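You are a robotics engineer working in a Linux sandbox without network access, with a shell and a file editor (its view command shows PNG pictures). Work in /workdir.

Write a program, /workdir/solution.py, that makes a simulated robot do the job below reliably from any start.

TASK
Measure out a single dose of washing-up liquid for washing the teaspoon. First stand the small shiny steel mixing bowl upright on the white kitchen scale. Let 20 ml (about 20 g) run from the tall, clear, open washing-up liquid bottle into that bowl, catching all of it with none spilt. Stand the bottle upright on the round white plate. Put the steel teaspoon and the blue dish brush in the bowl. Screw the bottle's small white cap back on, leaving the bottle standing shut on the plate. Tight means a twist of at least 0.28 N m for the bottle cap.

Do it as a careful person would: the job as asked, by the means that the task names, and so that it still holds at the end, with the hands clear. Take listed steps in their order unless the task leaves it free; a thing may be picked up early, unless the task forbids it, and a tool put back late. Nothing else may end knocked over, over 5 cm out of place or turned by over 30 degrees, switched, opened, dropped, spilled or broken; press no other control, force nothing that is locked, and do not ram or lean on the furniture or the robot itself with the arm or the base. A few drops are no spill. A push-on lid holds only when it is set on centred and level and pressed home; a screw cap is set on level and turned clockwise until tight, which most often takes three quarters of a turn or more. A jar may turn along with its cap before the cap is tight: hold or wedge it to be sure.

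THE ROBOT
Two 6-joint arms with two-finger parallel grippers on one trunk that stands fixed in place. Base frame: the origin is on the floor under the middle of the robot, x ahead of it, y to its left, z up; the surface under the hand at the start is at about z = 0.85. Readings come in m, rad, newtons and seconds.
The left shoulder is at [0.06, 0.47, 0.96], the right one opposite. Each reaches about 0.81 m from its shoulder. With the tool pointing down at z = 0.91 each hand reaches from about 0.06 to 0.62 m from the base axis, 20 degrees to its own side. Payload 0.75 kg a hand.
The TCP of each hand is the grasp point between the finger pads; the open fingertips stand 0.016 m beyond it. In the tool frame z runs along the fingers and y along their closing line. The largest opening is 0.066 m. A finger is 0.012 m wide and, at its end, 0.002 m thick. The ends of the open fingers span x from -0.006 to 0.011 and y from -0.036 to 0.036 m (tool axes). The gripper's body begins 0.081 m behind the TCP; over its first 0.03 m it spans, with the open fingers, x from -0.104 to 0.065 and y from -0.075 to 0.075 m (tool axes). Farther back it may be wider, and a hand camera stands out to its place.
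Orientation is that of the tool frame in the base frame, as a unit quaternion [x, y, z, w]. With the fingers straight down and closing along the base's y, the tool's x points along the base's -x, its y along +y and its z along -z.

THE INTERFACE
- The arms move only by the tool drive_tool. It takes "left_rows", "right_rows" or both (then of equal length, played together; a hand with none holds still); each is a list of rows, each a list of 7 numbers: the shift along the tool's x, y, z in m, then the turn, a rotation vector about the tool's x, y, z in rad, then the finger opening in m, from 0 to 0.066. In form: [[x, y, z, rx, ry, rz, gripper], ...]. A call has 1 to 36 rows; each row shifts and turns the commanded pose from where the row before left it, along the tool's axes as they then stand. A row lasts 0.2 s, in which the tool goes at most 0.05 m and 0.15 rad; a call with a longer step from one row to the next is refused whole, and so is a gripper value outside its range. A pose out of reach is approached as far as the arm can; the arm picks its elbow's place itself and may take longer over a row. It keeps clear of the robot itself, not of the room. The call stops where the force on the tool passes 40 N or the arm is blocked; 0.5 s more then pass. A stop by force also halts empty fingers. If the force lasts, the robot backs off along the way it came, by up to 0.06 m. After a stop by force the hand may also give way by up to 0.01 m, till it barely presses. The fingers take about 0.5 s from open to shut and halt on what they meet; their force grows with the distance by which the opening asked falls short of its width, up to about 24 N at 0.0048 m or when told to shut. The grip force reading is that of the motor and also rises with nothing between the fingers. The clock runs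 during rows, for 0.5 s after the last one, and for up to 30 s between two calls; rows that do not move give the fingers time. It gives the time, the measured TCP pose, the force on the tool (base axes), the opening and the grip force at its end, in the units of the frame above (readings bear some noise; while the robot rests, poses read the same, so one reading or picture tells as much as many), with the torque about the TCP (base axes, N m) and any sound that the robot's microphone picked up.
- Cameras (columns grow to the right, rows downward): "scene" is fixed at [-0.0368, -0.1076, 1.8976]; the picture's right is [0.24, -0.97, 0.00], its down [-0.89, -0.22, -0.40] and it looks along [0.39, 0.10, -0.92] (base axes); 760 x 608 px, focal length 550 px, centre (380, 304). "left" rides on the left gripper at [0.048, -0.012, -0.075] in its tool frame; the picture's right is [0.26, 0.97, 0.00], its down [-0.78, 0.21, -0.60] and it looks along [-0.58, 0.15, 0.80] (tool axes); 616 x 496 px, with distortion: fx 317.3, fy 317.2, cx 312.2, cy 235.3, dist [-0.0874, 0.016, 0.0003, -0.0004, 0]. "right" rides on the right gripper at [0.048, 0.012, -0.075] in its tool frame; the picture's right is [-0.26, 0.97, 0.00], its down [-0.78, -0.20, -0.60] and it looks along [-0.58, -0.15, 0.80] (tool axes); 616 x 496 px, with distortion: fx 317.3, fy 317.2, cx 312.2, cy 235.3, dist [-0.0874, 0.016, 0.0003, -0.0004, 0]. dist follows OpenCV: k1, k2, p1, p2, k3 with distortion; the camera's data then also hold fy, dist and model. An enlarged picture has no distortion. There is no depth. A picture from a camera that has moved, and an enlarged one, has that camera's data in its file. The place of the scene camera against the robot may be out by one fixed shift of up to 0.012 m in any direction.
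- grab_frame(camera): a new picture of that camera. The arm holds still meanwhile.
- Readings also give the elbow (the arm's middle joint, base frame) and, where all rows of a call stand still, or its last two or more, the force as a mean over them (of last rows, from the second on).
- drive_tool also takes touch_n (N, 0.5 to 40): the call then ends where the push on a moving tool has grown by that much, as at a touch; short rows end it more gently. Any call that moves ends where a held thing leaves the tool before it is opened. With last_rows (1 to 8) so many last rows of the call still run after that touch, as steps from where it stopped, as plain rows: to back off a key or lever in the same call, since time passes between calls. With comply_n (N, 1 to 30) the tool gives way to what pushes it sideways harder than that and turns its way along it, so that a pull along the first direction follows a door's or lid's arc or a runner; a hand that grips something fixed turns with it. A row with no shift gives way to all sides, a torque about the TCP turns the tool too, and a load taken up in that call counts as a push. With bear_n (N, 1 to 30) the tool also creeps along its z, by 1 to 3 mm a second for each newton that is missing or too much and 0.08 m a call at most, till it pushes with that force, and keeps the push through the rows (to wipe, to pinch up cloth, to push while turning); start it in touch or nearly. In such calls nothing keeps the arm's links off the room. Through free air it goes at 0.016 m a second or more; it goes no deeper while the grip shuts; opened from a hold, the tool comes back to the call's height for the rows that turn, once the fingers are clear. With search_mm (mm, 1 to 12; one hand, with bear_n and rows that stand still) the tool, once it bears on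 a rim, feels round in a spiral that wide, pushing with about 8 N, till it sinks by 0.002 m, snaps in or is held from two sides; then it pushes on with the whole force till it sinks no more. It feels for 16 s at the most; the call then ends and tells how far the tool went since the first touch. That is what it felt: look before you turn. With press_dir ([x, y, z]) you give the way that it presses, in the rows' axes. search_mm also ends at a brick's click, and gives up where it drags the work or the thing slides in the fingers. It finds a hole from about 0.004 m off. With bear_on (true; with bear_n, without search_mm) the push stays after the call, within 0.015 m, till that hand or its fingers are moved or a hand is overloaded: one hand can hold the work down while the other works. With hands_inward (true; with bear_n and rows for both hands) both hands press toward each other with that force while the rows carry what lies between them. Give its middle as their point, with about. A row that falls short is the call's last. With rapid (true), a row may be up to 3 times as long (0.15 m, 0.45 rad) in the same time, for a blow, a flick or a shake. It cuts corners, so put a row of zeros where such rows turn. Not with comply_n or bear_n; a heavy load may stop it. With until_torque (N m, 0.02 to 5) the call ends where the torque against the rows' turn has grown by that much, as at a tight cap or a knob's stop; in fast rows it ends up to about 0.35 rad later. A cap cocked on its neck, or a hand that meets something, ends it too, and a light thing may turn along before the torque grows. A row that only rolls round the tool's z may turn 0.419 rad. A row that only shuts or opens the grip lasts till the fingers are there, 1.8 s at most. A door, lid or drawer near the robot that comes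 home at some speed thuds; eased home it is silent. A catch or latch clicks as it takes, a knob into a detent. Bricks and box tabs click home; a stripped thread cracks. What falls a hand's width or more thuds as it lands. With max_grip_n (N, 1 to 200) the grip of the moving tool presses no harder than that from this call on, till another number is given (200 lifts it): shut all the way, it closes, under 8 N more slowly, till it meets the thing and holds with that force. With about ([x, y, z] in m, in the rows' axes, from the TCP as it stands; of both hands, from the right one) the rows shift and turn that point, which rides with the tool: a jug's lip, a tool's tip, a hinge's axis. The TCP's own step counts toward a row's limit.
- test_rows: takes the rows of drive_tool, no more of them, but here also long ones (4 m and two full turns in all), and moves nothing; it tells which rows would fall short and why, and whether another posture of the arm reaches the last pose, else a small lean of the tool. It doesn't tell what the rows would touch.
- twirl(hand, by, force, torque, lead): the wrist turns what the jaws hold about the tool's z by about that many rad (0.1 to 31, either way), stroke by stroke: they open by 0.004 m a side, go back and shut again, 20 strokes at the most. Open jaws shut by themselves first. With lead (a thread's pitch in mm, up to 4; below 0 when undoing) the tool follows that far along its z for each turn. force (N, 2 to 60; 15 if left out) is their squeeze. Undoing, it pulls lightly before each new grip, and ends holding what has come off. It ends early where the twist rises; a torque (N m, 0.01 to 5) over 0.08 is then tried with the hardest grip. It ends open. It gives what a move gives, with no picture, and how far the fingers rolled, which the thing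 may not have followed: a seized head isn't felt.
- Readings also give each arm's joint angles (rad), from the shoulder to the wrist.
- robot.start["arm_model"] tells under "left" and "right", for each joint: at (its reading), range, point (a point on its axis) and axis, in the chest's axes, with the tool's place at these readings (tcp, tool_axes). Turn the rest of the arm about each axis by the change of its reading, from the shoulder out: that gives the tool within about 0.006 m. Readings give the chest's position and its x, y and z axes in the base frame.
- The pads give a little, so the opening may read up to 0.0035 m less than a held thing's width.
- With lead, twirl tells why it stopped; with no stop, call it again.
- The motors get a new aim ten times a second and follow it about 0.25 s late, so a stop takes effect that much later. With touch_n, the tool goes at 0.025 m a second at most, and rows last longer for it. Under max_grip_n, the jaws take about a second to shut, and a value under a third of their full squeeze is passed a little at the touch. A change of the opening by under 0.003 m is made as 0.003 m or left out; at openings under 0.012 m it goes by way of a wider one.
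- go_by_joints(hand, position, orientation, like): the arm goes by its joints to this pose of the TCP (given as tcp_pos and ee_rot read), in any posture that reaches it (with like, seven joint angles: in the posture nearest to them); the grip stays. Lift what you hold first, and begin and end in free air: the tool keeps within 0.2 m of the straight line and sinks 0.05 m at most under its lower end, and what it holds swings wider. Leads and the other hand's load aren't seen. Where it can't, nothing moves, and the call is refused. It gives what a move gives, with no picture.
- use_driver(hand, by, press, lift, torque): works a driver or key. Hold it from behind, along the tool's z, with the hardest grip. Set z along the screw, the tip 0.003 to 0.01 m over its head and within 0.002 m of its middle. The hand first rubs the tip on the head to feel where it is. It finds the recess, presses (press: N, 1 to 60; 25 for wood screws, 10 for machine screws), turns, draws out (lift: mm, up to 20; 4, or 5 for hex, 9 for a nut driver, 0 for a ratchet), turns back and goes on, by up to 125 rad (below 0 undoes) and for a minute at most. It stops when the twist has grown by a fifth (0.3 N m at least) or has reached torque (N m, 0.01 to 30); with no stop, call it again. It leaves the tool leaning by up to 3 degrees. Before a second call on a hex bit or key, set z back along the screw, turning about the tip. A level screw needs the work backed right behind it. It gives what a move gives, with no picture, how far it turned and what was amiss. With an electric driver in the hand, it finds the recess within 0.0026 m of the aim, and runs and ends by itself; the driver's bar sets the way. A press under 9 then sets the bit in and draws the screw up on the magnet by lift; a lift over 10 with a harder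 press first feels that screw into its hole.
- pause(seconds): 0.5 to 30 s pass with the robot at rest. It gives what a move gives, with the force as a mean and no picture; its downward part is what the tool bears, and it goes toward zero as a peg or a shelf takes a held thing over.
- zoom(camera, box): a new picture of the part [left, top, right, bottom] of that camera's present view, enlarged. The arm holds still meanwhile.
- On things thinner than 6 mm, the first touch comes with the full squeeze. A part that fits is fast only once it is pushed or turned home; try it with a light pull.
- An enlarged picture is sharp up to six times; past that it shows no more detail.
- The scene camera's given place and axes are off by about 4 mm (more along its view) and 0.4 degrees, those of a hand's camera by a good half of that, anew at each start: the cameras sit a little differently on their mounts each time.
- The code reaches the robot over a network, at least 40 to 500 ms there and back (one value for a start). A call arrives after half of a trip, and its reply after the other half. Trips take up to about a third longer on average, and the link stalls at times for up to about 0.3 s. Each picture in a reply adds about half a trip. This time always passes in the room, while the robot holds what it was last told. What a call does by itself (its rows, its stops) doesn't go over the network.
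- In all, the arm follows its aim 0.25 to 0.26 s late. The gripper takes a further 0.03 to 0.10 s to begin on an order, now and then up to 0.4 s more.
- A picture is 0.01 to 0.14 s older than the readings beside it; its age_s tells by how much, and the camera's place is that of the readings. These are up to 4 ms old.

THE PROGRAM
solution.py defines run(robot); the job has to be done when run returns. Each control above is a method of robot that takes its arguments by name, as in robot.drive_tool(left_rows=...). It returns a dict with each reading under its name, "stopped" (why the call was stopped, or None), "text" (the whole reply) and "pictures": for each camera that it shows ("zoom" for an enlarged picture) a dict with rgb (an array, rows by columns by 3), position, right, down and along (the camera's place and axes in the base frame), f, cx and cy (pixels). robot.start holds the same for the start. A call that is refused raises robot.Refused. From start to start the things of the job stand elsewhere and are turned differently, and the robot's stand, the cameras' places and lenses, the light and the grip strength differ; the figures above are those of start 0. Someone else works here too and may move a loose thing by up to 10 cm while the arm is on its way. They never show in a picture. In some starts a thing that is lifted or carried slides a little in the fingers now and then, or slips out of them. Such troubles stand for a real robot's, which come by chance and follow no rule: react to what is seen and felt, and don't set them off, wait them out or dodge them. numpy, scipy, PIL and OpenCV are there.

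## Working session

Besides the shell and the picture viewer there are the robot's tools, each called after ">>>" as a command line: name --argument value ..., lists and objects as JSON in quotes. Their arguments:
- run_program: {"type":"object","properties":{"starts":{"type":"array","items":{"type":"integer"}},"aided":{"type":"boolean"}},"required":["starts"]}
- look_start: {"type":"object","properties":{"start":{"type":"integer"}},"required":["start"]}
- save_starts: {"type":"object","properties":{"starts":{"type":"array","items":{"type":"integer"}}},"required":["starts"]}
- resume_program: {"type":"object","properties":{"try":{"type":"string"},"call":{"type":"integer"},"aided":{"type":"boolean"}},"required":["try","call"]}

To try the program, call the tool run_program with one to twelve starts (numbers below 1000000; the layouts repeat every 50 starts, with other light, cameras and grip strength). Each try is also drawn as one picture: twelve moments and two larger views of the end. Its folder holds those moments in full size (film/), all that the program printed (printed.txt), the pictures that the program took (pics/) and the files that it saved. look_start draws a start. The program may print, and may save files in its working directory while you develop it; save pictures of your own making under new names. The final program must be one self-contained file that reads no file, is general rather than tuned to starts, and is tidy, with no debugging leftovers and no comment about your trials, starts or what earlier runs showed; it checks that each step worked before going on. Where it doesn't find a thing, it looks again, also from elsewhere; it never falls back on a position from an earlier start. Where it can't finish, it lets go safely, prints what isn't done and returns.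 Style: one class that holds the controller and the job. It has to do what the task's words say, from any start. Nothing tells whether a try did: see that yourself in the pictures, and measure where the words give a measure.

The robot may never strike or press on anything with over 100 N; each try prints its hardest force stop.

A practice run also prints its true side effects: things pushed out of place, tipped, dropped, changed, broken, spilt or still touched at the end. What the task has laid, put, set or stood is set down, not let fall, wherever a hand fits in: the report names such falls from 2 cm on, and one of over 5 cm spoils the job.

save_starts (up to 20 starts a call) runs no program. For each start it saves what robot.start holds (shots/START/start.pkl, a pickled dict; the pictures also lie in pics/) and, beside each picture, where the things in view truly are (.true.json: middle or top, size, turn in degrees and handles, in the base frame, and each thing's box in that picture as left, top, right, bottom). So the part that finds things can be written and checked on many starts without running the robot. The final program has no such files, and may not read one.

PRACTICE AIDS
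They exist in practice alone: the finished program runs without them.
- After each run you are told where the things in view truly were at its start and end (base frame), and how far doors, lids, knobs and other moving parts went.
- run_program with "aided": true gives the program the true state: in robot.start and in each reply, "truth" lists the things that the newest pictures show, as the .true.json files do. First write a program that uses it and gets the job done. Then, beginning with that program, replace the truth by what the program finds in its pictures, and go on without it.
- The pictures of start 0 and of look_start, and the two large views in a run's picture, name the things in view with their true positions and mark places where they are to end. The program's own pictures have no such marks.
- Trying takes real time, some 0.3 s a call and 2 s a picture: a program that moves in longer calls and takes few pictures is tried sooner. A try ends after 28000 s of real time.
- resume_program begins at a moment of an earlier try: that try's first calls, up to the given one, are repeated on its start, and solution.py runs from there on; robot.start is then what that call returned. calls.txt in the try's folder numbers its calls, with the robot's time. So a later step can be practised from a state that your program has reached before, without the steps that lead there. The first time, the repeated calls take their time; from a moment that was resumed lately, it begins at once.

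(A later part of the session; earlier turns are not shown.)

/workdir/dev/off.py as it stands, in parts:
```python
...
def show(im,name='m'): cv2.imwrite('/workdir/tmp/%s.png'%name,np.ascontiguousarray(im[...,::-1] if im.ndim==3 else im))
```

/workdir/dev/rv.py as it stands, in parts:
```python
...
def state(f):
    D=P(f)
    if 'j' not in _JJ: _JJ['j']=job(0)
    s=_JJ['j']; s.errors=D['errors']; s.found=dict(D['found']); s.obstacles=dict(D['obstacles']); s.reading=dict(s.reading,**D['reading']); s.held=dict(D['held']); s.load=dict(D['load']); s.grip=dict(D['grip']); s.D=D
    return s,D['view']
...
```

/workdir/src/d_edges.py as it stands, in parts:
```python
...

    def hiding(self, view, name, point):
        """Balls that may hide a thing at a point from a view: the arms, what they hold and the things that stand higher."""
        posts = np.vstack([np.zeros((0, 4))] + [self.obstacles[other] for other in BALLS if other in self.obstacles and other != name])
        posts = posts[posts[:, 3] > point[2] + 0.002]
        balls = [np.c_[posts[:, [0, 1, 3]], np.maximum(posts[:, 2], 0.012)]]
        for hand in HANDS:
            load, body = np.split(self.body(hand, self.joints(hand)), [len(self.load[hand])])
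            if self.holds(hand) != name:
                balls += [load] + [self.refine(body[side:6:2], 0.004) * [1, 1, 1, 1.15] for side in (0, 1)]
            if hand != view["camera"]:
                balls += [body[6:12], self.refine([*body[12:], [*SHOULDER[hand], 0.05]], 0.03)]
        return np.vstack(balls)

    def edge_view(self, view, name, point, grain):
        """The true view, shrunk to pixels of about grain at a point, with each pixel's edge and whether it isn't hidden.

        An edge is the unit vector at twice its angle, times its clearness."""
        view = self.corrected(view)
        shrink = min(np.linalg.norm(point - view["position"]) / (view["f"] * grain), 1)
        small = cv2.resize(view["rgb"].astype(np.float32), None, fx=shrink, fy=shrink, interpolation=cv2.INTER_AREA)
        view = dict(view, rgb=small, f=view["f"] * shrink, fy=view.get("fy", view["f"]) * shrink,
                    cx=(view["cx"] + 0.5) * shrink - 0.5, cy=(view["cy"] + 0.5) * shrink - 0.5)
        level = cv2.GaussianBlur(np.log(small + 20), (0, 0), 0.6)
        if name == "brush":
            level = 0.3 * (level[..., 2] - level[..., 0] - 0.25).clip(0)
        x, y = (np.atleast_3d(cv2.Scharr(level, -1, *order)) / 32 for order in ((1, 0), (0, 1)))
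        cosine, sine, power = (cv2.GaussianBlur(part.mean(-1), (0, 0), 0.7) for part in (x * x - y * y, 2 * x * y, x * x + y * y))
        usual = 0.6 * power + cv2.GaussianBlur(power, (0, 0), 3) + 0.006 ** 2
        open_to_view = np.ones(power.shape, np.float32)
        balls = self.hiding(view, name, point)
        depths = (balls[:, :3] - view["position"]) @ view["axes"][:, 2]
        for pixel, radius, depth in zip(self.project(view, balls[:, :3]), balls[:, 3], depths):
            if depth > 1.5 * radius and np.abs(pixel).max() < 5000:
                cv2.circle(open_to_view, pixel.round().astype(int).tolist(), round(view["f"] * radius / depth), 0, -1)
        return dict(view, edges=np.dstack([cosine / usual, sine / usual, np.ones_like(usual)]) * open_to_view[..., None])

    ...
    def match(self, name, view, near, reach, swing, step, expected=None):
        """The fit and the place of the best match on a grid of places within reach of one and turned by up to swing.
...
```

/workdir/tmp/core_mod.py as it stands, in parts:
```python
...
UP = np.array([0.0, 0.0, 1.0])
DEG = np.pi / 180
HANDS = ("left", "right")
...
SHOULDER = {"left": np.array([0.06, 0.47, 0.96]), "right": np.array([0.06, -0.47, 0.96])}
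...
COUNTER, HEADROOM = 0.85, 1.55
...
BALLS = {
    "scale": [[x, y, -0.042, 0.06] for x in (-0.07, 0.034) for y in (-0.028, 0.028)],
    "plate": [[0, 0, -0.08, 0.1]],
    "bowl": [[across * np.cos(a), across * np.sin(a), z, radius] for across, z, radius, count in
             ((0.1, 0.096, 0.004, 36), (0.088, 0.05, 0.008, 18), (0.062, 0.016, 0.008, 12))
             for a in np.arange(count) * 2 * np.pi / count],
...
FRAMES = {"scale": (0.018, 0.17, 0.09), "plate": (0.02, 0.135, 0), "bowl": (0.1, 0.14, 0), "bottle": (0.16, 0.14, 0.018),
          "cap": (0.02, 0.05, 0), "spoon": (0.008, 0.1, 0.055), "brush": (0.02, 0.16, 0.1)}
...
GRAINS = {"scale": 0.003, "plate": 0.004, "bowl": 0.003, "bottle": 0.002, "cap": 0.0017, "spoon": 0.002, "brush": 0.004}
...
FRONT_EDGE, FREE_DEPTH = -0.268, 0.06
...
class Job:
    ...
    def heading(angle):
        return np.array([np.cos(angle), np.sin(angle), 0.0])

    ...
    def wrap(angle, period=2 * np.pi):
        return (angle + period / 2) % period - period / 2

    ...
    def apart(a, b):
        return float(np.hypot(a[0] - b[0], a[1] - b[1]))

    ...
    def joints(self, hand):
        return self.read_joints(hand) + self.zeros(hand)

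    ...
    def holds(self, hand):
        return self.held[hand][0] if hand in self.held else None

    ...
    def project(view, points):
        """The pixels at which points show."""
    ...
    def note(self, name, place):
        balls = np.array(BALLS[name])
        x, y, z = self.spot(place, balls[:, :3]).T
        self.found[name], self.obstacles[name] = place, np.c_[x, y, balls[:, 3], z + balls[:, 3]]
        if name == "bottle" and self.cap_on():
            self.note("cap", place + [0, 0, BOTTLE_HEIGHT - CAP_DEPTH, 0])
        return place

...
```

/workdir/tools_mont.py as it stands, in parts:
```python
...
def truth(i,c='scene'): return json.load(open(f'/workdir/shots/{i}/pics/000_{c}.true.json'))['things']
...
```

View /workdir/shots/8/pics/000_scene.png

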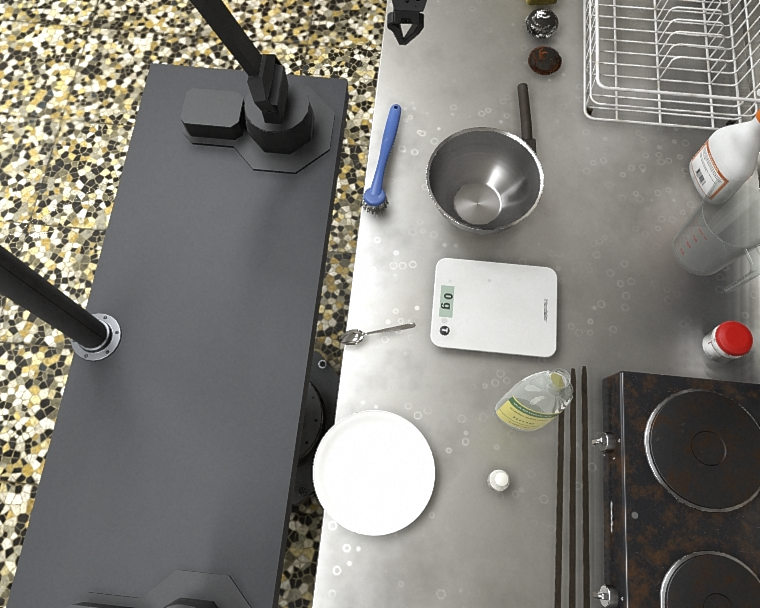

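```bash
cd /workdir && cat tmp/s2.py | head -50; cat dev/vis.py; grep -n "spoon" runs/021_start8/log.txt | grep -E "LOCATE|SEARCH|MISHAP" | head -60
```

```text
from tmp.s1 import *
import itertools
def mixed(share):
    return variant('fits',('''    agreeing, seen = (found.reshape(len(shifts), -1) @ weights.reshape(-1, 2)).T
    return agreeing / (0.85 * seen + 0.15 * weights[:, 2, 1].sum() + 4)''','''    x=points@turn[:,0]; front=(x>np.median(x))[:,None,None]
    sums=found.reshape(len(shifts), -1) @ np.concatenate([weights*front,weights*~front],2).reshape(-1,4)
    agreeing,seen=sums[:,::2],sums[:,1::2]; total=weights[:,2,1].sum()
    whole=agreeing.sum(1)/(0.85*seen.sum(1)+0.15*total+4)
    k=%f*total+2
    return ((agreeing+k*whole[:,None])/(seen+k)).min(1).clip(None,whole)'''%share))
V={'base':ORIG['fits'],'k.5':mixed(0.5),'k.15':mixed(0.15)}
NAMES={'scale':'kitchen scale pan','plate':'side plate','bowl':'steel mixing bowl','bottle':'washing-up liquid bottle','cap':'bottle cap','spoon':'teaspoon','brush':'dish brush'}
def rank(i,name,fits,step,grain):
    s=job(i); Job.fits=fits; T={t['name']:t for t in truth(i)}
    if NAMES[name] not in T: return -1,0
    t=T[NAMES[name]]; c=np.array(t.get('centre') or t['top']); view=s.cameras['scene']
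    edges=s.edge_view(view,name,np.array([0.48,view['position'][1],COUNTER+FRAMES[name][0]]),grain)
    tiles=itertools.product(np.arange(0.28,0.7,0.13),np.arange(-0.69,0.5,0.13))
    L=sorted([s.match(name,edges,np.array([x,y,COUNTER,0]),0.065,np.pi,step) for x,y in tiles],key=lambda m:-m[0])
    ok=[s.apart(p,c)<0.025 and abs(s.wrap(p[3]-t['yaw']*DEG,PERIODS[name]))<0.25 for f,p in L]
    if not any(ok): return 99,-1
    k=ok.index(True); return k,L[k][0]-L[ok.index(False)][0]
C=[('base',.003,.002),('k.5',.003,.002),('k.15',.003,.002),('k.15',.002,.002)]
def go(i): return [rank(i,'spoon',V[k],st,g) for k,st,g in C]
if __name__=='__main__':
    from multiprocessing import Pool
    L=list(range(0,40,2))+[58,51,53,55,57,59,61,63]
    with Pool(2) as p: R=np.array(p.map(go,L))
    for k,c in enumerate(C): print(c,'ranks>0',[(i,int(r)) for i,r in zip(L,R[:,k,0]) if r],'margins',np.sort(R[:,k,1])[:8].round(2),np.median(R[:,k,1]).round(2))
from dev.cases import *
def overlay(s,name,view,place,crop=None,col=(255,0,0)):
    v=s.corrected(view); T=s.about_z(place[3]); p,_=s.edges(name,(v['position']-place[:3])@T); px=s.project(v,place[:3]+p@T.T)
    im=view['rgb'].copy(); H,W=im.shape[:2]; k=np.unique(np.rint(px/7)@[1,1e4],return_index=True)[1]; px=px[k]
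    if crop:
        ok=s.inside(v,px); lo=(px[ok].min(0)); hi=px[ok].max(0); c=(lo+hi)/2; h=(hi-lo).max()/2*1.15+4; z=crop/(2*h)
        M=np.array([[z,0,crop/2-z*c[0]],[0,z,crop/2-z*c[1]]]); im=cv2.warpAffine(im,M,(crop,crop),flags=cv2.INTER_CUBIC); px=px*z+M[:,2]
    for u in px:
        if np.abs(u).max()<5000: cv2.circle(im,tuple(np.rint(u*8).astype(int)),8,col,-1,cv2.LINE_AA,3)
    return im
def refit(s,name,view,near,reach=0.015,swing=0.3,grains=(0.0015,0.0006),expected=None):
    for g in grains:
        ev=s.edge_view(view,name,near[:3]+FRAMES[name][0]*UP,g)
        f,near=s.match(name,ev,near,reach,swing,g*0.8,expected); reach=g*1.5; swing=1.5*g/max(FRAMES[name][2],1e-3)
    return f,near
36:[51 72.8 r143] SEARCH spoon scene
37:[53 72.8 r156] LOCATE spoon scene fit 0.38 LOW [ 0.2446 -0.093   0.85   -1.5815] moved 5.4 off [ -52.4 -147. ] 70.4 v053_scene.pkl 6.5s
38:[54 72.8 r158] LOCATE spoon scene fit 0.36 LOW [ 0.5414  0.2022  0.85   -0.1309] moved 3.2 off [244.4 148.2] 153.5 v054_scene.pkl 1.7s
39:[55 72.8 r159] LOCATE spoon scene fit 0.40 LOW [ 0.4588  0.2016  0.85   -3.0122] moved 0.9 off [161.8 147.6] -11.6 v055_scene.pkl 1.4s
40:[56 72.8 r160] LOCATE spoon scene fit 0.42 LOW [ 0.666  -0.3306  0.85   -1.5695] moved 3.1 off [ 369.  -384.6] 71.1 v056_scene.pkl 1.3s
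41:[57 72.8 r162] LOCATE spoon scene fit 0.43 LOW [0.4026 0.139  0.85   1.5527] moved 2.6 off [105.6  85. ] -110.0 v057_scene.pkl 1.3s
42:[57 72.8 r162] SEARCH spoon scene
43:[59 72.8 r173] LOCATE spoon scene fit 0.38 LOW [ 0.2446 -0.093   0.85   -1.5815] moved 5.4 off [ -52.4 -147. ] 70.4 v059_scene.pkl 5.5s
44:[60 72.8 r175] LOCATE spoon scene fit 0.36 LOW [ 0.5406  0.2022  0.85   -0.1173] moved 3.7 off [243.6 148.2] 154.3 v060_scene.pkl 1.5s
45:[61 72.8 r176] LOCATE spoon scene fit 0.42 LOW [ 0.666  -0.3294  0.85   -1.5695] moved 4.1 off [ 369.  -383.4] 71.1 v061_scene.pkl 1.7s
46:[62 72.8 r178] LOCATE spoon scene fit 0.40 LOW [ 0.4588  0.2016  0.85   -3.0122] moved 0.9 off [161.8 147.6] -11.6 v062_scene.pkl 1.7s
47:[63 72.8 r180] LOCATE spoon scene fit 0.43 OK [0.4026 0.139  0.85   1.5527] moved 2.6 off [105.6  85. ] -110.0 v063_scene.pkl 1.6s
191:[225 311.8 r1233] LOCATE spoon scene fit 0.40 LOW [0.4018 0.1398 0.85   1.5254] moved 1.1 off [104.8  85.8] -111.6 v225_scene.pkl 1.5s
192:[225 311.8 r1233] SEARCH spoon scene
193:[227 311.8 r1249] LOCATE spoon scene fit 0.39 LOW [ 0.2446 -0.093   0.85   -1.5883] moved 5.4 off [ -52.4 -147. ] 70.0 v227_scene.pkl 8.1s
194:[228 311.8 r1250] LOCATE spoon scene fit 0.41 LOW [ 0.666  -0.3298  0.85   -1.5695] moved 3.8 off [ 369.  -383.8] 71.1 v228_scene.pkl 1.3s
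195:[229 311.8 r1252] LOCATE spoon scene fit 0.31 LOW [ 0.4436  0.2216  0.85   -2.4302] moved 2.9 off [146.6 167.6] 21.8 v229_scene.pkl 1.5s
196:[230 311.8 r1253] LOCATE spoon scene fit 0.40 LOW [0.5412 0.049  0.85   0.0768] moved 4.2 off [244.2  -5. ] 165.4 v230_scene.pkl 1.4s
197:[231 311.8 r1255] LOCATE spoon scene fit 0.43 LOW [0.4026 0.139  0.85   1.5527] moved 2.6 off [105.6  85. ] -110.0 v231_scene.pkl 1.9s
198:[231 311.8 r1255] SEARCH spoon scene
199:[233 311.8 r1269] LOCATE spoon scene fit 0.39 LOW [ 0.2446 -0.093   0.85   -1.5815] moved 5.4 off [ -52.4 -147. ] 70.4 v233_scene.pkl 7.6s
200:[234 311.8 r1271] LOCATE spoon scene fit 0.43 OK [ 0.666  -0.3302  0.85   -1.5695] moved 3.4 off [ 369.  -384.2] 71.1 v234_scene.pkl 1.5s
201:[235 311.8 r1272] LOCATE spoon scene fit 0.43 LOW [0.4026 0.139  0.85   1.5527] moved 2.6 off [105.6  85. ] -110.0 v235_scene.pkl 1.4s
202:[236 311.8 r1274] LOCATE spoon scene fit 0.39 LOW [0.5412 0.049  0.85   0.0768] moved 4.2 off [244.2  -5. ] 165.4 v236_scene.pkl 1.5s
203:[237 311.8 r1275] LOCATE spoon scene fit 0.31 LOW [ 0.4436  0.2216  0.85   -2.4302] moved 2.9 off [146.6 167.6] 21.8 v237_scene.pkl 1.4s
205:[237 311.8 r1275] MISHAP put_spoon_in Traceback (most recent call last):
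229:[238 311.8 r1276] LOCATE spoon scene fit 0.41 LOW [ 0.666  -0.331   0.85   -1.5688] moved 0.8 off [ 369. -385.] 71.1 v238_scene.pkl 1.4s
230:[238 311.8 r1276] SEARCH spoon scene
231:[240 311.8 r1290] LOCATE spoon scene fit 0.39 LOW [ 0.2446 -0.093   0.85   -1.5883] moved 5.4 off [ -52.4 -147. ] 70.0 v240_scene.pkl 7.5s
232:[241 311.8 r1292] LOCATE spoon scene fit 0.43 LOW [ 0.666  -0.329   0.85   -1.5695] moved 4.5 off [ 369. -383.] 71.1 v241_scene.pkl 1.5s
233:[242 311.8 r1293] LOCATE spoon scene fit 0.43 LOW [0.4026 0.139  0.85   1.5527] moved 2.6 off [105.6  85. ] -110.0 v242_scene.pkl 1.4s
234:[243 311.8 r1295] LOCATE spoon scene fit 0.40 LOW [0.5412 0.049  0.85   0.0768] moved 4.2 off [244.2  -5. ] 165.4 v243_scene.pkl 1.5s
235:[244 311.8 r1296] LOCATE spoon scene fit 0.31 LOW [ 0.4436  0.2216  0.85   -2.4302] moved 2.9 off [146.6 167.6] 21.8 v244_scene.pkl 1.5s
236:[244 311.8 r1296] SEARCH spoon scene
237:[246 311.8 r1311] LOCATE spoon scene fit 0.39 LOW [ 0.2446 -0.093   0.85   -1.5883] moved 5.4 off [ -52.4 -147. ] 70.0 v246_scene.pkl 8.7s
238:[247 311.8 r1312] LOCATE spoon scene fit 0.43 LOW [ 0.666  -0.3306  0.85   -1.5695] moved 3.1 off [ 369.  -384.6] 71.1 v247_scene.pkl 1.3s
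239:[248 311.8 r1314] LOCATE spoon scene fit 0.39 LOW [0.5412 0.049  0.85   0.0768] moved 4.2 off [244.2  -5. ] 165.4 v248_scene.pkl 1.4s
240:[249 311.8 r1315] LOCATE spoon scene fit 0.43 LOW [0.4026 0.139  0.85   1.5527] moved 2.6 off [105.6  85. ] -110.0 v249_scene.pkl 1.5s
241:[250 311.8 r1316] LOCATE spoon scene fit 0.31 LOW [ 0.4436  0.2216  0.85   -2.4302] moved 2.9 off [146.6 167.6] 21.8 v250_scene.pkl 1.2s
245:[251 343.2 r1324] SEARCH spoon right
246:[254 344.3 r1337] LOCATE spoon right fit 0.09 LOW [ 0.4932 -0.6128  0.85   -2.7791] moved 24.3 off [ 196.2 -666.8] 1.8 v254_right.pkl 7.0s
247:[255 344.3 r1339] LOCATE spoon right fit 0.27 LOW [ 0.698  -0.6274  0.85    0.644 ] moved 2.0 off [ 401.  -681.4] -162.1 v255_right.pkl 1.3s
248:[256 344.3 r1340] LOCATE spoon right fit 0.28 LOW [ 0.6962 -0.6308  0.85    0.6562] moved 17.9 off [ 399.2 -684.8] -161.4 v256_right.pkl 1.4s
249:[257 344.3 r1341] LOCATE spoon right fit 0.29 LOW [ 0.661  -0.372   0.85   -1.6408] moved 7.2 off [ 364. -426.] 67.0 v257_right.pkl 1.1s
250:[258 344.3 r1343] LOCATE spoon right fit 0.30 LOW [ 0.605  -0.7242  0.85   -3.0175] moved 8.1 off [ 308.  -778.2] -11.9 v258_right.pkl 1.5s
255:[260 359.1 r1357] SEARCH spoon right
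256:[263 360.1 r1371] LOCATE spoon right fit 0.25 LOW [0.6104 0.0218 0.85   1.9448] moved 15.0 off [313.4 -32.2] -87.6 v263_right.pkl 6.7s
257:[264 360.1 r1372] LOCATE spoon right fit 0.29 LOW [0.6124 0.0322 0.85   1.726 ] moved 17.4 off [315.4 -21.8] -100.1 v264_right.pkl 1.0s
258:[265 360.1 r1373] LOCATE spoon right fit 0.32 LOW [0.6118 0.04   0.85   1.7433] moved 18.3 off [314.8 -14. ] -99.1 v265_right.pkl 1.3s
259:[266 360.1 r1375] LOCATE spoon right fit 0.42 LOW [ 0.6548 -0.1234  0.85    1.7152] moved 3.6 off [ 357.8 -177.4] -100.7 v266_right.pkl 1.2s
260:[267 360.1 r1376] LOCATE spoon right fit 0.28 LOW [ 0.6206 -0.6622  0.85   -3.    ] moved 21.8 off [ 323.6 -716.2] -10.9 v267_right.pkl 1.2s
265:[269 374.6 r1388] SEARCH spoon right
266:[272 375.6 r1400] LOCATE spoon right fit 0.46 OK [ 0.6604 -0.1858  0.85    1.6431] moved 2.5 off [ 363.4 -239.8] -104.9 v272_right.pkl 5.5s
267:[273 375.6 r1401] LOCATE spoon right fit 0.48 OK [ 0.6108 -0.231   0.85    1.6107] moved 17.3 off [ 313.8 -285. ] -106.7 v273_right.pkl 1.3s
268:[274 375.6 r1402] LOCATE spoon right fit 0.17 LOW [ 0.6152 -0.1116  0.85    2.0259] moved 23.3 off [ 318.2 -165.6] -82.9 v274_right.pkl 1.3s
269:[275 375.6 r1403] LOCATE spoon right fit 0.30 LOW [ 0.6632 -0.4082  0.85    1.668 ] moved 5.3 off [ 366.2 -462.2] -103.4 v275_right.pkl 1.2s
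270:[276 375.6 r1404] LOCATE spoon right fit 0.42 LOW [ 0.7536 -0.0928  0.85    1.8024] moved 22.0 off [ 456.6 -146.8] -95.7 v276_right.pkl 1.2s
273:[277 383.4 r1409] MISHAP put_spoon_in Traceback (most recent call last):
297:[278 383.4 r1410] LOCATE spoon scene fit 0.30 LOW [ 0.6132 -0.2278  0.85    1.5753] moved 4.0 off [ 316.2 -281.8] -108.7 v278_scene.pkl 1.1s
298:[278 383.4 r1410] SEARCH spoon scene
```

```bash
cd /workdir && cat > tmp/e1.py <<'EOF'
from tmp.ed import *
cut('d_edges.py','    def hiding(','    def edge_view(','''    def hiding(self, view, name, point):
        """Groups of balls that may hide a thing at a point from a view: the things that stand higher, the arms and their loads."""
        for other in set(BALLS) & set(self.obstacles) - {name}:
            posts = self.obstacles[other]
            yield posts[posts[:, 3] > point[2] + 0.002][:, [0, 1, 3, 2]] + [0, 0, 0, 0.007]
        for hand in HANDS:
            load, body = np.split(self.body(hand, self.joints(hand)), [len(self.load[hand])])
            if self.holds(hand) != name:
                yield from (load, body[0:6:2] * [1, 1, 1, 1.15], body[1:6:2] * [1, 1, 1, 1.15])
            if hand != view["camera"]:
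                yield from (body[6:12], body[12:], np.array([body[-1], [*SHOULDER[hand], 0.05]]))

''')
cut('d_edges.py','        balls = self.hiding(view, name, point)','        return dict(view, edges=','''        circle = np.array([self.heading(angle)[:2] for angle in np.arange(16) * np.pi / 8])
        for balls in self.hiding(view, name, point):
            depths = (balls[:, :3] - view["position"]) @ view["axes"][:, 2]
            balls, depths = balls[depths > 1.5 * balls[:, 3]], depths[depths > 1.5 * balls[:, 3]]
            rims = self.project(view, balls[:, :3])[:, None] + (view["f"] * balls[:, 3] / depths)[:, None, None] * circle
            if len(rims):
                cv2.fillConvexPoly(open_to_view, cv2.convexHull(rims.clip(-9999, 9999).reshape(-1, 2).round().astype(np.int32)), 0)
''')
EOF
./py tmp/e1.py
cat > tmp/s5.py <<'EOF'
from dev.off import *
import itertools
NAMES={'scale':'kitchen scale pan','plate':'side plate','bowl':'steel mixing bowl','bottle':'washing-up liquid bottle','cap':'bottle cap','spoon':'teaspoon','brush':'dish brush'}
def setup(i):
    s=job(i); T={t['name']:t for t in truth(i)}; W={}
    for n,m in NAMES.items():
        if m in T: t=T[m]; W[n]=np.r_[(t.get('centre') or t['top'])[:2],COUNTER,0 if n in('scale','plate','bowl','cap') else t['yaw']*DEG]
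    view=s.cameras['scene']
    for n in('scale','bowl','plate','bottle','brush','cap'):
        if n in W:
            ev=s.edge_view(view,n,W[n][:3]+FRAMES[n][0]*UP,GRAINS[n]); s.note(n,s.match(n,ev,W[n],0.02,0.05,GRAINS[n])[1])
    return s,W,view
def go(i):
    s,W,view=setup(i); out=[]
    front=s.found['scale'][0]+FRONT_EDGE; name='spoon'
    if name not in W: return [(-1,0)]*2
    for full in(0,1):
        edges=s.edge_view(view,name,np.array([0.48,view['position'][1],COUNTER+FRAMES[name][0]]),0.002)
        if full: edges['edges'][...,2]=1
        tiles=itertools.product(front+0.065+0.13*np.arange(3),np.arange(-0.43,0.5,0.13))
        L=sorted([s.match(name,edges,np.array([x,y,COUNTER,0]),0.065,np.pi,0.003) for x,y in tiles],key=lambda m:-m[0])
        ok=[s.apart(p,W[name])<0.025 and abs(s.wrap(p[3]-W[name][3]))<0.25 for f,p in L]
        if not any(ok): out.append((99,-1)); print(i,full,'true',(W[name][:2]-[front,0]).round(2),W[name][3].round(1),[(round(float(f),2),(p[:2]-[front,0]).round(2).tolist(),round(p[3],1)) for f,p in L[:3]]); continue
        k=ok.index(True); out.append((k,L[k][0]-L[ok.index(False)][0]))
        if k and full: print(i,full,[(round(float(f),2),(p[:2]-[front,0]).round(2).tolist(),round(p[3],1)) for f,p in L[:k+1]][:4],flush=True)
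    return out
if __name__=='__main__':
    from multiprocessing import Pool
    L=[6,8,24,26,36,58,53,0,2,4,10,12,1,3,5,7,9,11,13,15,17,19,74,86]
    with Pool(2) as p: R=np.array(p.map(go,L))
    for k in(0,1): print('ranks',R[:,k,0].astype(int),'margins',R[:,k,1].round(2))
EOF
time ./py tmp/s5.py
```

```text
36 1 [(0.42, [0.31, 0.48], np.float64(1.9)), (0.39, [0.04, -0.09], np.float64(0.6))]
8 1 [(0.45, [0.37, -0.33], np.float64(-1.6)), (0.44, [0.05, 0.06], np.float64(-2.8))]
24 1 [(0.41, [0.29, 0.47], np.float64(1.6)), (0.38, [0.04, -0.03], np.float64(-2.7))]
7 1 [(0.42, [0.31, -0.2], np.float64(2.5)), (0.42, [0.05, 0.09], np.float64(0.6))]
15 1 [(0.42, [0.3, 0.5], np.float64(1.9)), (0.38, [0.09, -0.08], np.float64(-0.4))]
17 1 [(0.45, [0.31, 0.44], np.float64(1.9)), (0.43, [0.07, -0.03], np.float64(-2.1))]
86 1 [(0.44, [0.37, -0.44], np.float64(-1.6)), (0.4, [0.29, 0.49], np.float64(1.7)), (0.37, [0.04, -0.08], np.float64(0.6))]
ranks [0 1 6 0 5 6 1 1 0 0 0 0 2 0 0 4 0 0 0 3 5 0 0 8] margins [ 0.03 -0.02 -0.1   0.09 -0.08 -0.11 -0.02 -0.    0.07  0.1   0.06  0.07 -0.01  0.08  0.09 -0.04  0.14  0.01  0.15 -0.05 -0.03  0.01  0.15 -0.07]
ranks [0 1 1 0 1 0 0 0 0 0 0 0 0 0 0 1 0 0 0 1 1 0 0 2] margins [ 0.1  -0.02 -0.03  0.09 -0.04  0.    0.09  0.05  0.12  0.12  0.1   0.14  0.02  0.08  0.1  -0.    0.14  0.04  0.15 -0.04 -0.02  0.02  0.15 -0.07]
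real	1m22.176s
user	2m38.557s
sys	0m1.294s
```

```bash
cd /workdir && cat tmp/t11.py; ./py tmp/t11.py 2>&1 | cut -c1-260 | head -60
```

```text
import re,glob,collections,numpy as np
R=collections.defaultdict(list)
for f in sorted(glob.glob('/workdir/runs/021*/log.txt')):
    for m in re.finditer(r'LOCATE (\w+) (\w+) fit ([-\d.]+) \w+ \[([^\]]*)\] moved ([\d.]+) (?:off \[([^\]]*)\])?',open(f).read()):
        n,cam,fit,p,mv,off=m.groups(); off=np.linalg.norm([float(x) for x in off.split()]) if off else 999
        R[n,'scene' if cam=='scene' else 'hand',off<14].append(float(fit))
for k in sorted(R):
    v=np.sort(R[k]); print(k,len(v),(v[:8] if k[2] else v[::-1][:8]),'med',np.median(v))
('bottle', 'scene', np.False_) 1 [0.61] med 0.61
('bottle', 'scene', np.True_) 118 [0.35 0.39 0.4  0.41 0.44 0.47 0.47 0.48] med 0.62
('bowl', 'hand', np.False_) 87 [0.31 0.31 0.31 0.3  0.3  0.3  0.29 0.29] med 0.16
('bowl', 'hand', np.True_) 10 [0.51 0.52 0.53 0.54 0.55 0.57 0.57 0.58] med 0.56
('bowl', 'scene', np.False_) 43 [0.84 0.71 0.29 0.28 0.28 0.28 0.28 0.28] med 0.17
('bowl', 'scene', np.True_) 85 [0.15 0.16 0.16 0.16 0.16 0.17 0.49 0.5 ] med 0.73
('brush', 'hand', np.True_) 13 [0.7  0.75 0.79 0.8  0.8  0.8  0.82 0.83] med 0.82
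('brush', 'scene', np.False_) 3 [0.7  0.69 0.69] med 0.69
('brush', 'scene', np.True_) 20 [0.64 0.64 0.65 0.65 0.71 0.71 0.72 0.73] med 0.75
('cap', 'hand', False) 50 [0.33 0.32 0.32 0.3  0.28 0.28 0.27 0.27] med 0.22
('cap', 'hand', np.True_) 30 [0.66 0.67 0.68 0.69 0.7  0.7  0.72 0.74] med 0.76
('cap', 'scene', False) 37 [0.87 0.82 0.79 0.79 0.78 0.78 0.75 0.75] med 0.23
('cap', 'scene', np.True_) 8 [0.63 0.66 0.68 0.69 0.69 0.74 0.77 0.78] med 0.69
('plate', 'hand', np.False_) 1 [0.01] med 0.01
('plate', 'hand', np.True_) 14 [0.4  0.62 0.62 0.66 0.68 0.72 0.72 0.74] med 0.73
('plate', 'scene', np.False_) 5 [0.96 0.95 0.92 0.8  0.08] med 0.92
('plate', 'scene', np.True_) 101 [0.55 0.55 0.62 0.62 0.62 0.62 0.62 0.63] med 0.85
('scale', 'scene', np.False_) 2 [0.91 0.69] med 0.8
('scale', 'scene', np.True_) 18 [0.65 0.71 0.74 0.77 0.79 0.79 0.84 0.85] med 0.885
('spoon', 'hand', np.False_) 15 [0.48 0.46 0.42 0.42 0.32 0.3  0.3  0.29] med 0.29
('spoon', 'hand', np.True_) 11 [0.43 0.44 0.49 0.52 0.54 0.55 0.55 0.56] med 0.55
('spoon', 'scene', np.False_) 51 [0.47 0.46 0.44 0.43 0.43 0.43 0.43 0.43] med 0.4
('spoon', 'scene', np.True_) 21 [0.38 0.52 0.59 0.6  0.61 0.61 0.62 0.62] med 0.65
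```

```bash
cd /workdir && grep -E "LOCATE bottle scene fit 0\.[34]" runs/021*/log.txt | cut -c1-170; echo; grep -E "LOCATE bowl scene fit 0\.[1-5]" runs/021_start{19,25}/log.txt | cut -c1-170 | head -30; for d in runs/021*; do grep -m1 "LOCATE bottle" $d/log.txt | cut -c1-80; done
```

```text
runs/021_start1/log.txt:[274 399.5 r1240] LOCATE bottle scene fit 0.40 OK [ 0.3917 -0.2504  0.856   1.8995] moved 3.8 off [6.7 7.6] -5.2 v274_scene.pkl 1.6s
runs/021_start13/log.txt:[318 524.6 r1659] LOCATE bottle scene fit 0.47 OK [ 0.3864 -0.2458  0.856   2.1373] moved 5.3 off [-0.6  4.2] 0.5 v318_scene.pkl 1.4s
runs/021_start19/log.txt:[388 704.0 r2131] LOCATE bottle scene fit 0.41 OK [ 0.3456 -0.2632  0.856   2.0483] moved 3.9 off [-4.4 -6.2] 14.4 v388_scene.pkl 1.5s
runs/021_start25/log.txt:[526 1024.9 r3372] LOCATE bottle scene fit 0.49 OK [ 0.3455 -0.2626  0.856   1.8223] moved 4.8 off [-0.5  2.4] -5.6 v526_scene.pkl 2.7s
runs/021_start25/log.txt:[529 1036.4 r3397] LOCATE bottle scene fit 0.48 OK [ 0.3462 -0.2629  0.856   1.8819] moved 0.8 off [0.2 2.1] -2.2 v529_scene.pkl 2.0s
runs/021_start25/log.txt:[540 1052.1 r3436] LOCATE bottle scene fit 0.39 OK [ 0.3436 -0.2622  0.856   1.826 ] moved 2.7 off [-1.4  2.8] -5.4 v540_scene.pkl 2.2s
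runs/021_start32/log.txt:[322 531.1 r1618] LOCATE bottle scene fit 0.44 OK [ 0.3505 -0.2694  0.856   1.949 ] moved 6.9 off [-1.5 -3.4] 2.7 v322_scene.pkl 1.3s
runs/021_start67/log.txt:[295 472.3 r1483] LOCATE bottle scene fit 0.35 LOW [ 0.3321 -0.2543  0.856   2.1263] moved 10.6 off [-2.9  4.7] 13.8 v295_scene.pkl 1.4s
runs/021_start8/log.txt:[328 456.8 r1550] LOCATE bottle scene fit 0.47 OK [ 0.3162 -0.184   0.856   1.9189] moved 2.6 off [-0.8  4. ] -0.1 v328_scene.pkl 1.5s

runs/021_start19/log.txt:[283 514.5 r1686] LOCATE bowl scene fit 0.19 LOW [ 0.5806  0.0677  0.868  -0.0037] moved 19.3 off [  6.6 -22.3]  v283_scene.pkl 2.7s
runs/021_start19/log.txt:[287 516.3 r1698] LOCATE bowl scene fit 0.15 LOW [ 0.3384 -0.2565  0.85   -0.    ] moved 10.7 off [-235.6 -346.5]  v287_scene.pkl 2.7s
runs/021_start19/log.txt:[288 516.3 r1700] LOCATE bowl scene fit 0.18 LOW [ 0.3511 -0.2476  0.85   -0.    ] moved 10.9 off [-222.9 -336.6]  v288_scene.pkl 2.3s
runs/021_start19/log.txt:[289 516.3 r1703] LOCATE bowl scene fit 0.17 LOW [ 0.3508 -0.249   0.85   -0.    ] moved 7.1 off [-223.2 -338. ]  v289_scene.pkl 2.5s
runs/021_start19/log.txt:[290 516.3 r1705] LOCATE bowl scene fit 0.15 LOW [ 0.3307 -0.2505  0.85   -0.    ] moved 21.2 off [-243.3 -339.5]  v290_scene.pkl 2.3s
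runs/021_start19/log.txt:[291 516.3 r1707] LOCATE bowl scene fit 0.14 LOW [ 0.5174  0.0693  0.868  -0.    ] moved 8.5 off [-56.6 -19.7]  v291_scene.pkl 2.4s
runs/021_start19/log.txt:[293 516.3 r1712] LOCATE bowl scene fit 0.15 LOW [ 0.3384 -0.2565  0.85   -0.    ] moved 10.7 off [-233.6 -341.5]  v293_scene.pkl 2.5s
runs/021_start19/log.txt:[294 516.3 r1715] LOCATE bowl scene fit 0.18 LOW [ 0.3511 -0.2471  0.85   -0.    ] moved 10.4 off [-220.9 -332.1]  v294_scene.pkl 3.5s
runs/021_start19/log.txt:[295 516.3 r1718] LOCATE bowl scene fit 0.17 LOW [ 0.3508 -0.249   0.85   -0.    ] moved 7.1 off [-221.2 -334. ]  v295_scene.pkl 2.9s
runs/021_start19/log.txt:[296 516.3 r1721] LOCATE bowl scene fit 0.15 LOW [ 0.3302 -0.25    0.85   -0.    ] moved 21.3 off [-242.8 -335. ]  v296_scene.pkl 2.3s
runs/021_start19/log.txt:[297 516.3 r1723] LOCATE bowl scene fit 0.14 LOW [ 0.5174  0.0693  0.868  -0.    ] moved 8.5 off [-55.6 -15.7]  v297_scene.pkl 2.2s
runs/021_start25/log.txt:[75 154.4 r282] LOCATE bowl scene fit 0.11 LOW [ 0.5162  0.2226  0.85   -0.    ] moved 15.1 off [ 52.2 -85.4]  v075_scene.pkl 3.8s
runs/021_start25/log.txt:[293 566.8 r1782] LOCATE bowl scene fit 0.13 LOW [ 0.546   0.0277  0.868  -0.3467] moved 16.9 off [-68.    7.7]  v293_scene.pkl 4.7s
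runs/021_start25/log.txt:[297 568.9 r1802] LOCATE bowl scene fit 0.28 LOW [ 0.3659 -0.2638  0.85   -0.    ] moved 18.6 off [-249.1 -283.8]  v297_scene.pkl 5.1s
runs/021_start25/log.txt:[298 568.9 r1806] LOCATE bowl scene fit 0.21 LOW [ 0.6125  0.0606  0.868  -0.    ] moved 2.6 off [-2.5 40.6]  v298_scene.pkl 4.3s
runs/021_start25/log.txt:[299 568.9 r1811] LOCATE bowl scene fit 0.11 LOW [ 0.3214 -0.3294  0.85   -0.    ] moved 4.3 off [-293.6 -349.4]  v299_scene.pkl 4.4s
runs/021_start25/log.txt:[300 568.9 r1815] LOCATE bowl scene fit 0.21 LOW [ 0.613   0.0609  0.868  -0.    ] moved 6.0 off [-2.  40.9]  v300_scene.pkl 4.5s
runs/021_start25/log.txt:[301 568.9 r1820] LOCATE bowl scene fit 0.12 LOW [ 0.5796 -0.1701  0.85   -0.    ] moved 5.8 off [ -35.4 -190.1]  v301_scene.pkl 5.1s
runs/021_start25/log.txt:[303 568.9 r1829] LOCATE bowl scene fit 0.28 LOW [ 0.3659 -0.2638  0.85   -0.    ] moved 18.6 off [-249.1 -283.8]  v303_scene.pkl 4.7s
runs/021_start25/log.txt:[304 568.9 r1835] LOCATE bowl scene fit 0.21 LOW [ 0.6125  0.0606  0.868  -0.    ] moved 2.6 off [-2.5 40.6]  v304_scene.pkl 5.7s
runs/021_start25/log.txt:[305 568.9 r1839] LOCATE bowl scene fit 0.19 LOW [ 0.6075  0.059   0.868  -0.    ] moved 0.5 off [-7.5 39. ]  v305_scene.pkl 3.7s
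runs/021_start25/log.txt:[306 568.9 r1843] LOCATE bowl scene fit 0.11 LOW [ 0.3209 -0.3258  0.85   -0.    ] moved 4.3 off [-294.1 -345.8]  v306_scene.pkl 4.2s
runs/021_start25/log.txt:[307 568.9 r1847] LOCATE bowl scene fit 0.13 LOW [ 0.5786 -0.1691  0.85   -0.    ] moved 4.5 off [ -36.4 -189.1]  v307_scene.pkl 4.0s
runs/021_start25/log.txt:[374 730.1 r2489] LOCATE bowl scene fit 0.10 LOW [ 0.5801  0.0233  0.868  -0.3467] moved 18.3 off [-34.9   3.3]  v374_scene.pkl 2.7s
runs/021_start25/log.txt:[378 732.1 r2500] LOCATE bowl scene fit 0.28 LOW [ 0.3659 -0.2638  0.85   -0.    ] moved 18.6 off [-249.1 -283.8]  v378_scene.pkl 2.7s
runs/021_start25/log.txt:[379 732.1 r2503] LOCATE bowl scene fit 0.13 LOW [ 0.3214 -0.3294  0.85   -0.    ] moved 4.3 off [-293.6 -349.4]  v379_scene.pkl 2.6s
runs/021_start25/log.txt:[380 732.1 r2505] LOCATE bowl scene fit 0.10 LOW [ 0.3171  0.0725  0.85   -0.    ] moved 3.4 off [-297.9   52.5]  v380_scene.pkl 2.5s
runs/021_start25/log.txt:[381 732.1 r2508] LOCATE bowl scene fit 0.19 LOW [ 0.5992  0.0559  0.868  -0.    ] moved 2.7 off [-15.8  35.9]  v381_scene.pkl 2.7s
runs/021_start25/log.txt:[382 732.1 r2510] LOCATE bowl scene fit 0.12 LOW [ 0.5339 -0.1657  0.85   -0.    ] moved 5.2 off [ -81.1 -185.7]  v382_scene.pkl 2.5s
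runs/021_start25/log.txt:[384 732.1 r2516] LOCATE bowl scene fit 0.29 LOW [ 0.3659 -0.2638  0.85   -0.    ] moved 18.6 off [-249.1 -283.8]  v384_scene.pkl 3.1s
[10 7.4 r32] LOCATE bottle scene fit 0.65 OK [ 0.5173 -0.0465  0.85   -1.0472] m
[10 7.2 r28] LOCATE bottle scene fit 0.60 OK [ 0.6705 -0.1243  0.85    0.24  ] m
[10 7.4 r32] LOCATE bottle scene fit 0.72 OK [ 0.4835 -0.0778  0.85   -1.4213] m
[10 7.4 r28] LOCATE bottle scene fit 0.58 OK [ 0.561  -0.1928  0.85    1.4149] m
[10 7.6 r36] LOCATE bottle scene fit 0.59 OK [ 0.3852 -0.0682  0.85   -0.564 ] m
[10 7.8 r32] LOCATE bottle scene fit 0.64 OK [ 0.6125 -0.1552  0.85    0.8072] m
[10 7.3 r24] LOCATE bottle scene fit 0.78 OK [ 0.5615  0.033   0.85   -0.8663] m
[10 7.3 r29] LOCATE bottle scene fit 0.79 OK [ 0.5197 -0.0598  0.85   -1.0972] m
[10 7.4 r35] LOCATE bottle scene fit 0.59 OK [ 0.4413 -0.1528  0.85    0.2432] m
[10 7.3 r26] LOCATE bottle scene fit 0.61 OK [ 0.5596 -0.062   0.85   -0.2336] m
```

```bash
cd /workdir && cat > tmp/v1.py <<'EOF'
from dev.rv import *
ims=[]
for f in ['021_start19/v283_scene','021_start25/v293_scene']:
    s,v=state('runs/'+f+'.pkl'); ims.append(cv2.resize(v['rgb'],(640,512)))
    print([ (t['name'],t.get('centre'),t.get('tilt')) for t in s.D['truth'].values() if t['name'] in('steel mixing bowl','teaspoon','dish brush','kitchen scale pan')], s.found['scale'], s.found['bowl'])
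show(np.hstack(ims))
EOF
./py tmp/v1.py; grep -n -E "STEP|MISHAP|RuntimeError|SOUND|WEIGH" runs/021_start19/log.txt | cut -c1-150 | sed -n 1,200p | grep -v "WEIGH" | head -30
```

```text
[('steel mixing bowl', [0.574, 0.09, 0.934], 37), ('kitchen scale pan', None, None), ('teaspoon', [0.599, 0.156, 0.903], 30), ('dish brush', [0.563, 0.043, 1.038], 25)] [ 0.5683  0.0611  0.85   -0.01  ] [ 0.5657  0.0555  0.868  -0.0037]
[('steel mixing bowl', [0.614, 0.02, 0.935], 47), ('kitchen scale pan', None, None), ('teaspoon', [0.608, 0.096, 0.894], 17), ('dish brush', [0.581, 0.024, 1.037], 34)] [0.5649 0.0237 0.85   0.01  ] [ 0.5618  0.0217  0.868  -0.3467]
1:[0 0.0 r0] ==== STEP survey
41:[55 89.7 r199] ==== STEP stand_bowl
64:[75 138.7 r256] ==== STEP prepare
102:[111 202.9 r358] ==== STEP dose
179:[216 394.4 r1365] ==== STEP stand_bottle
200:[234 424.6 r1427] ==== STEP put_spoon_in
234:[268 489.3 r1595] ==== STEP put_brush_in
305:[328 589.5 r1924] MISHAP put_brush_in Traceback (most recent call last):
317:    raise RuntimeError(f"the {name} isn't to be seen")
318:RuntimeError: the bowl isn't to be seen
336:[343 616.7 r1993] ==== STEP put_brush_in
368:[377 685.5 r2100] ==== STEP shut_bottle
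463:[476 831.7 r2381] ==== STEP return_plate
```

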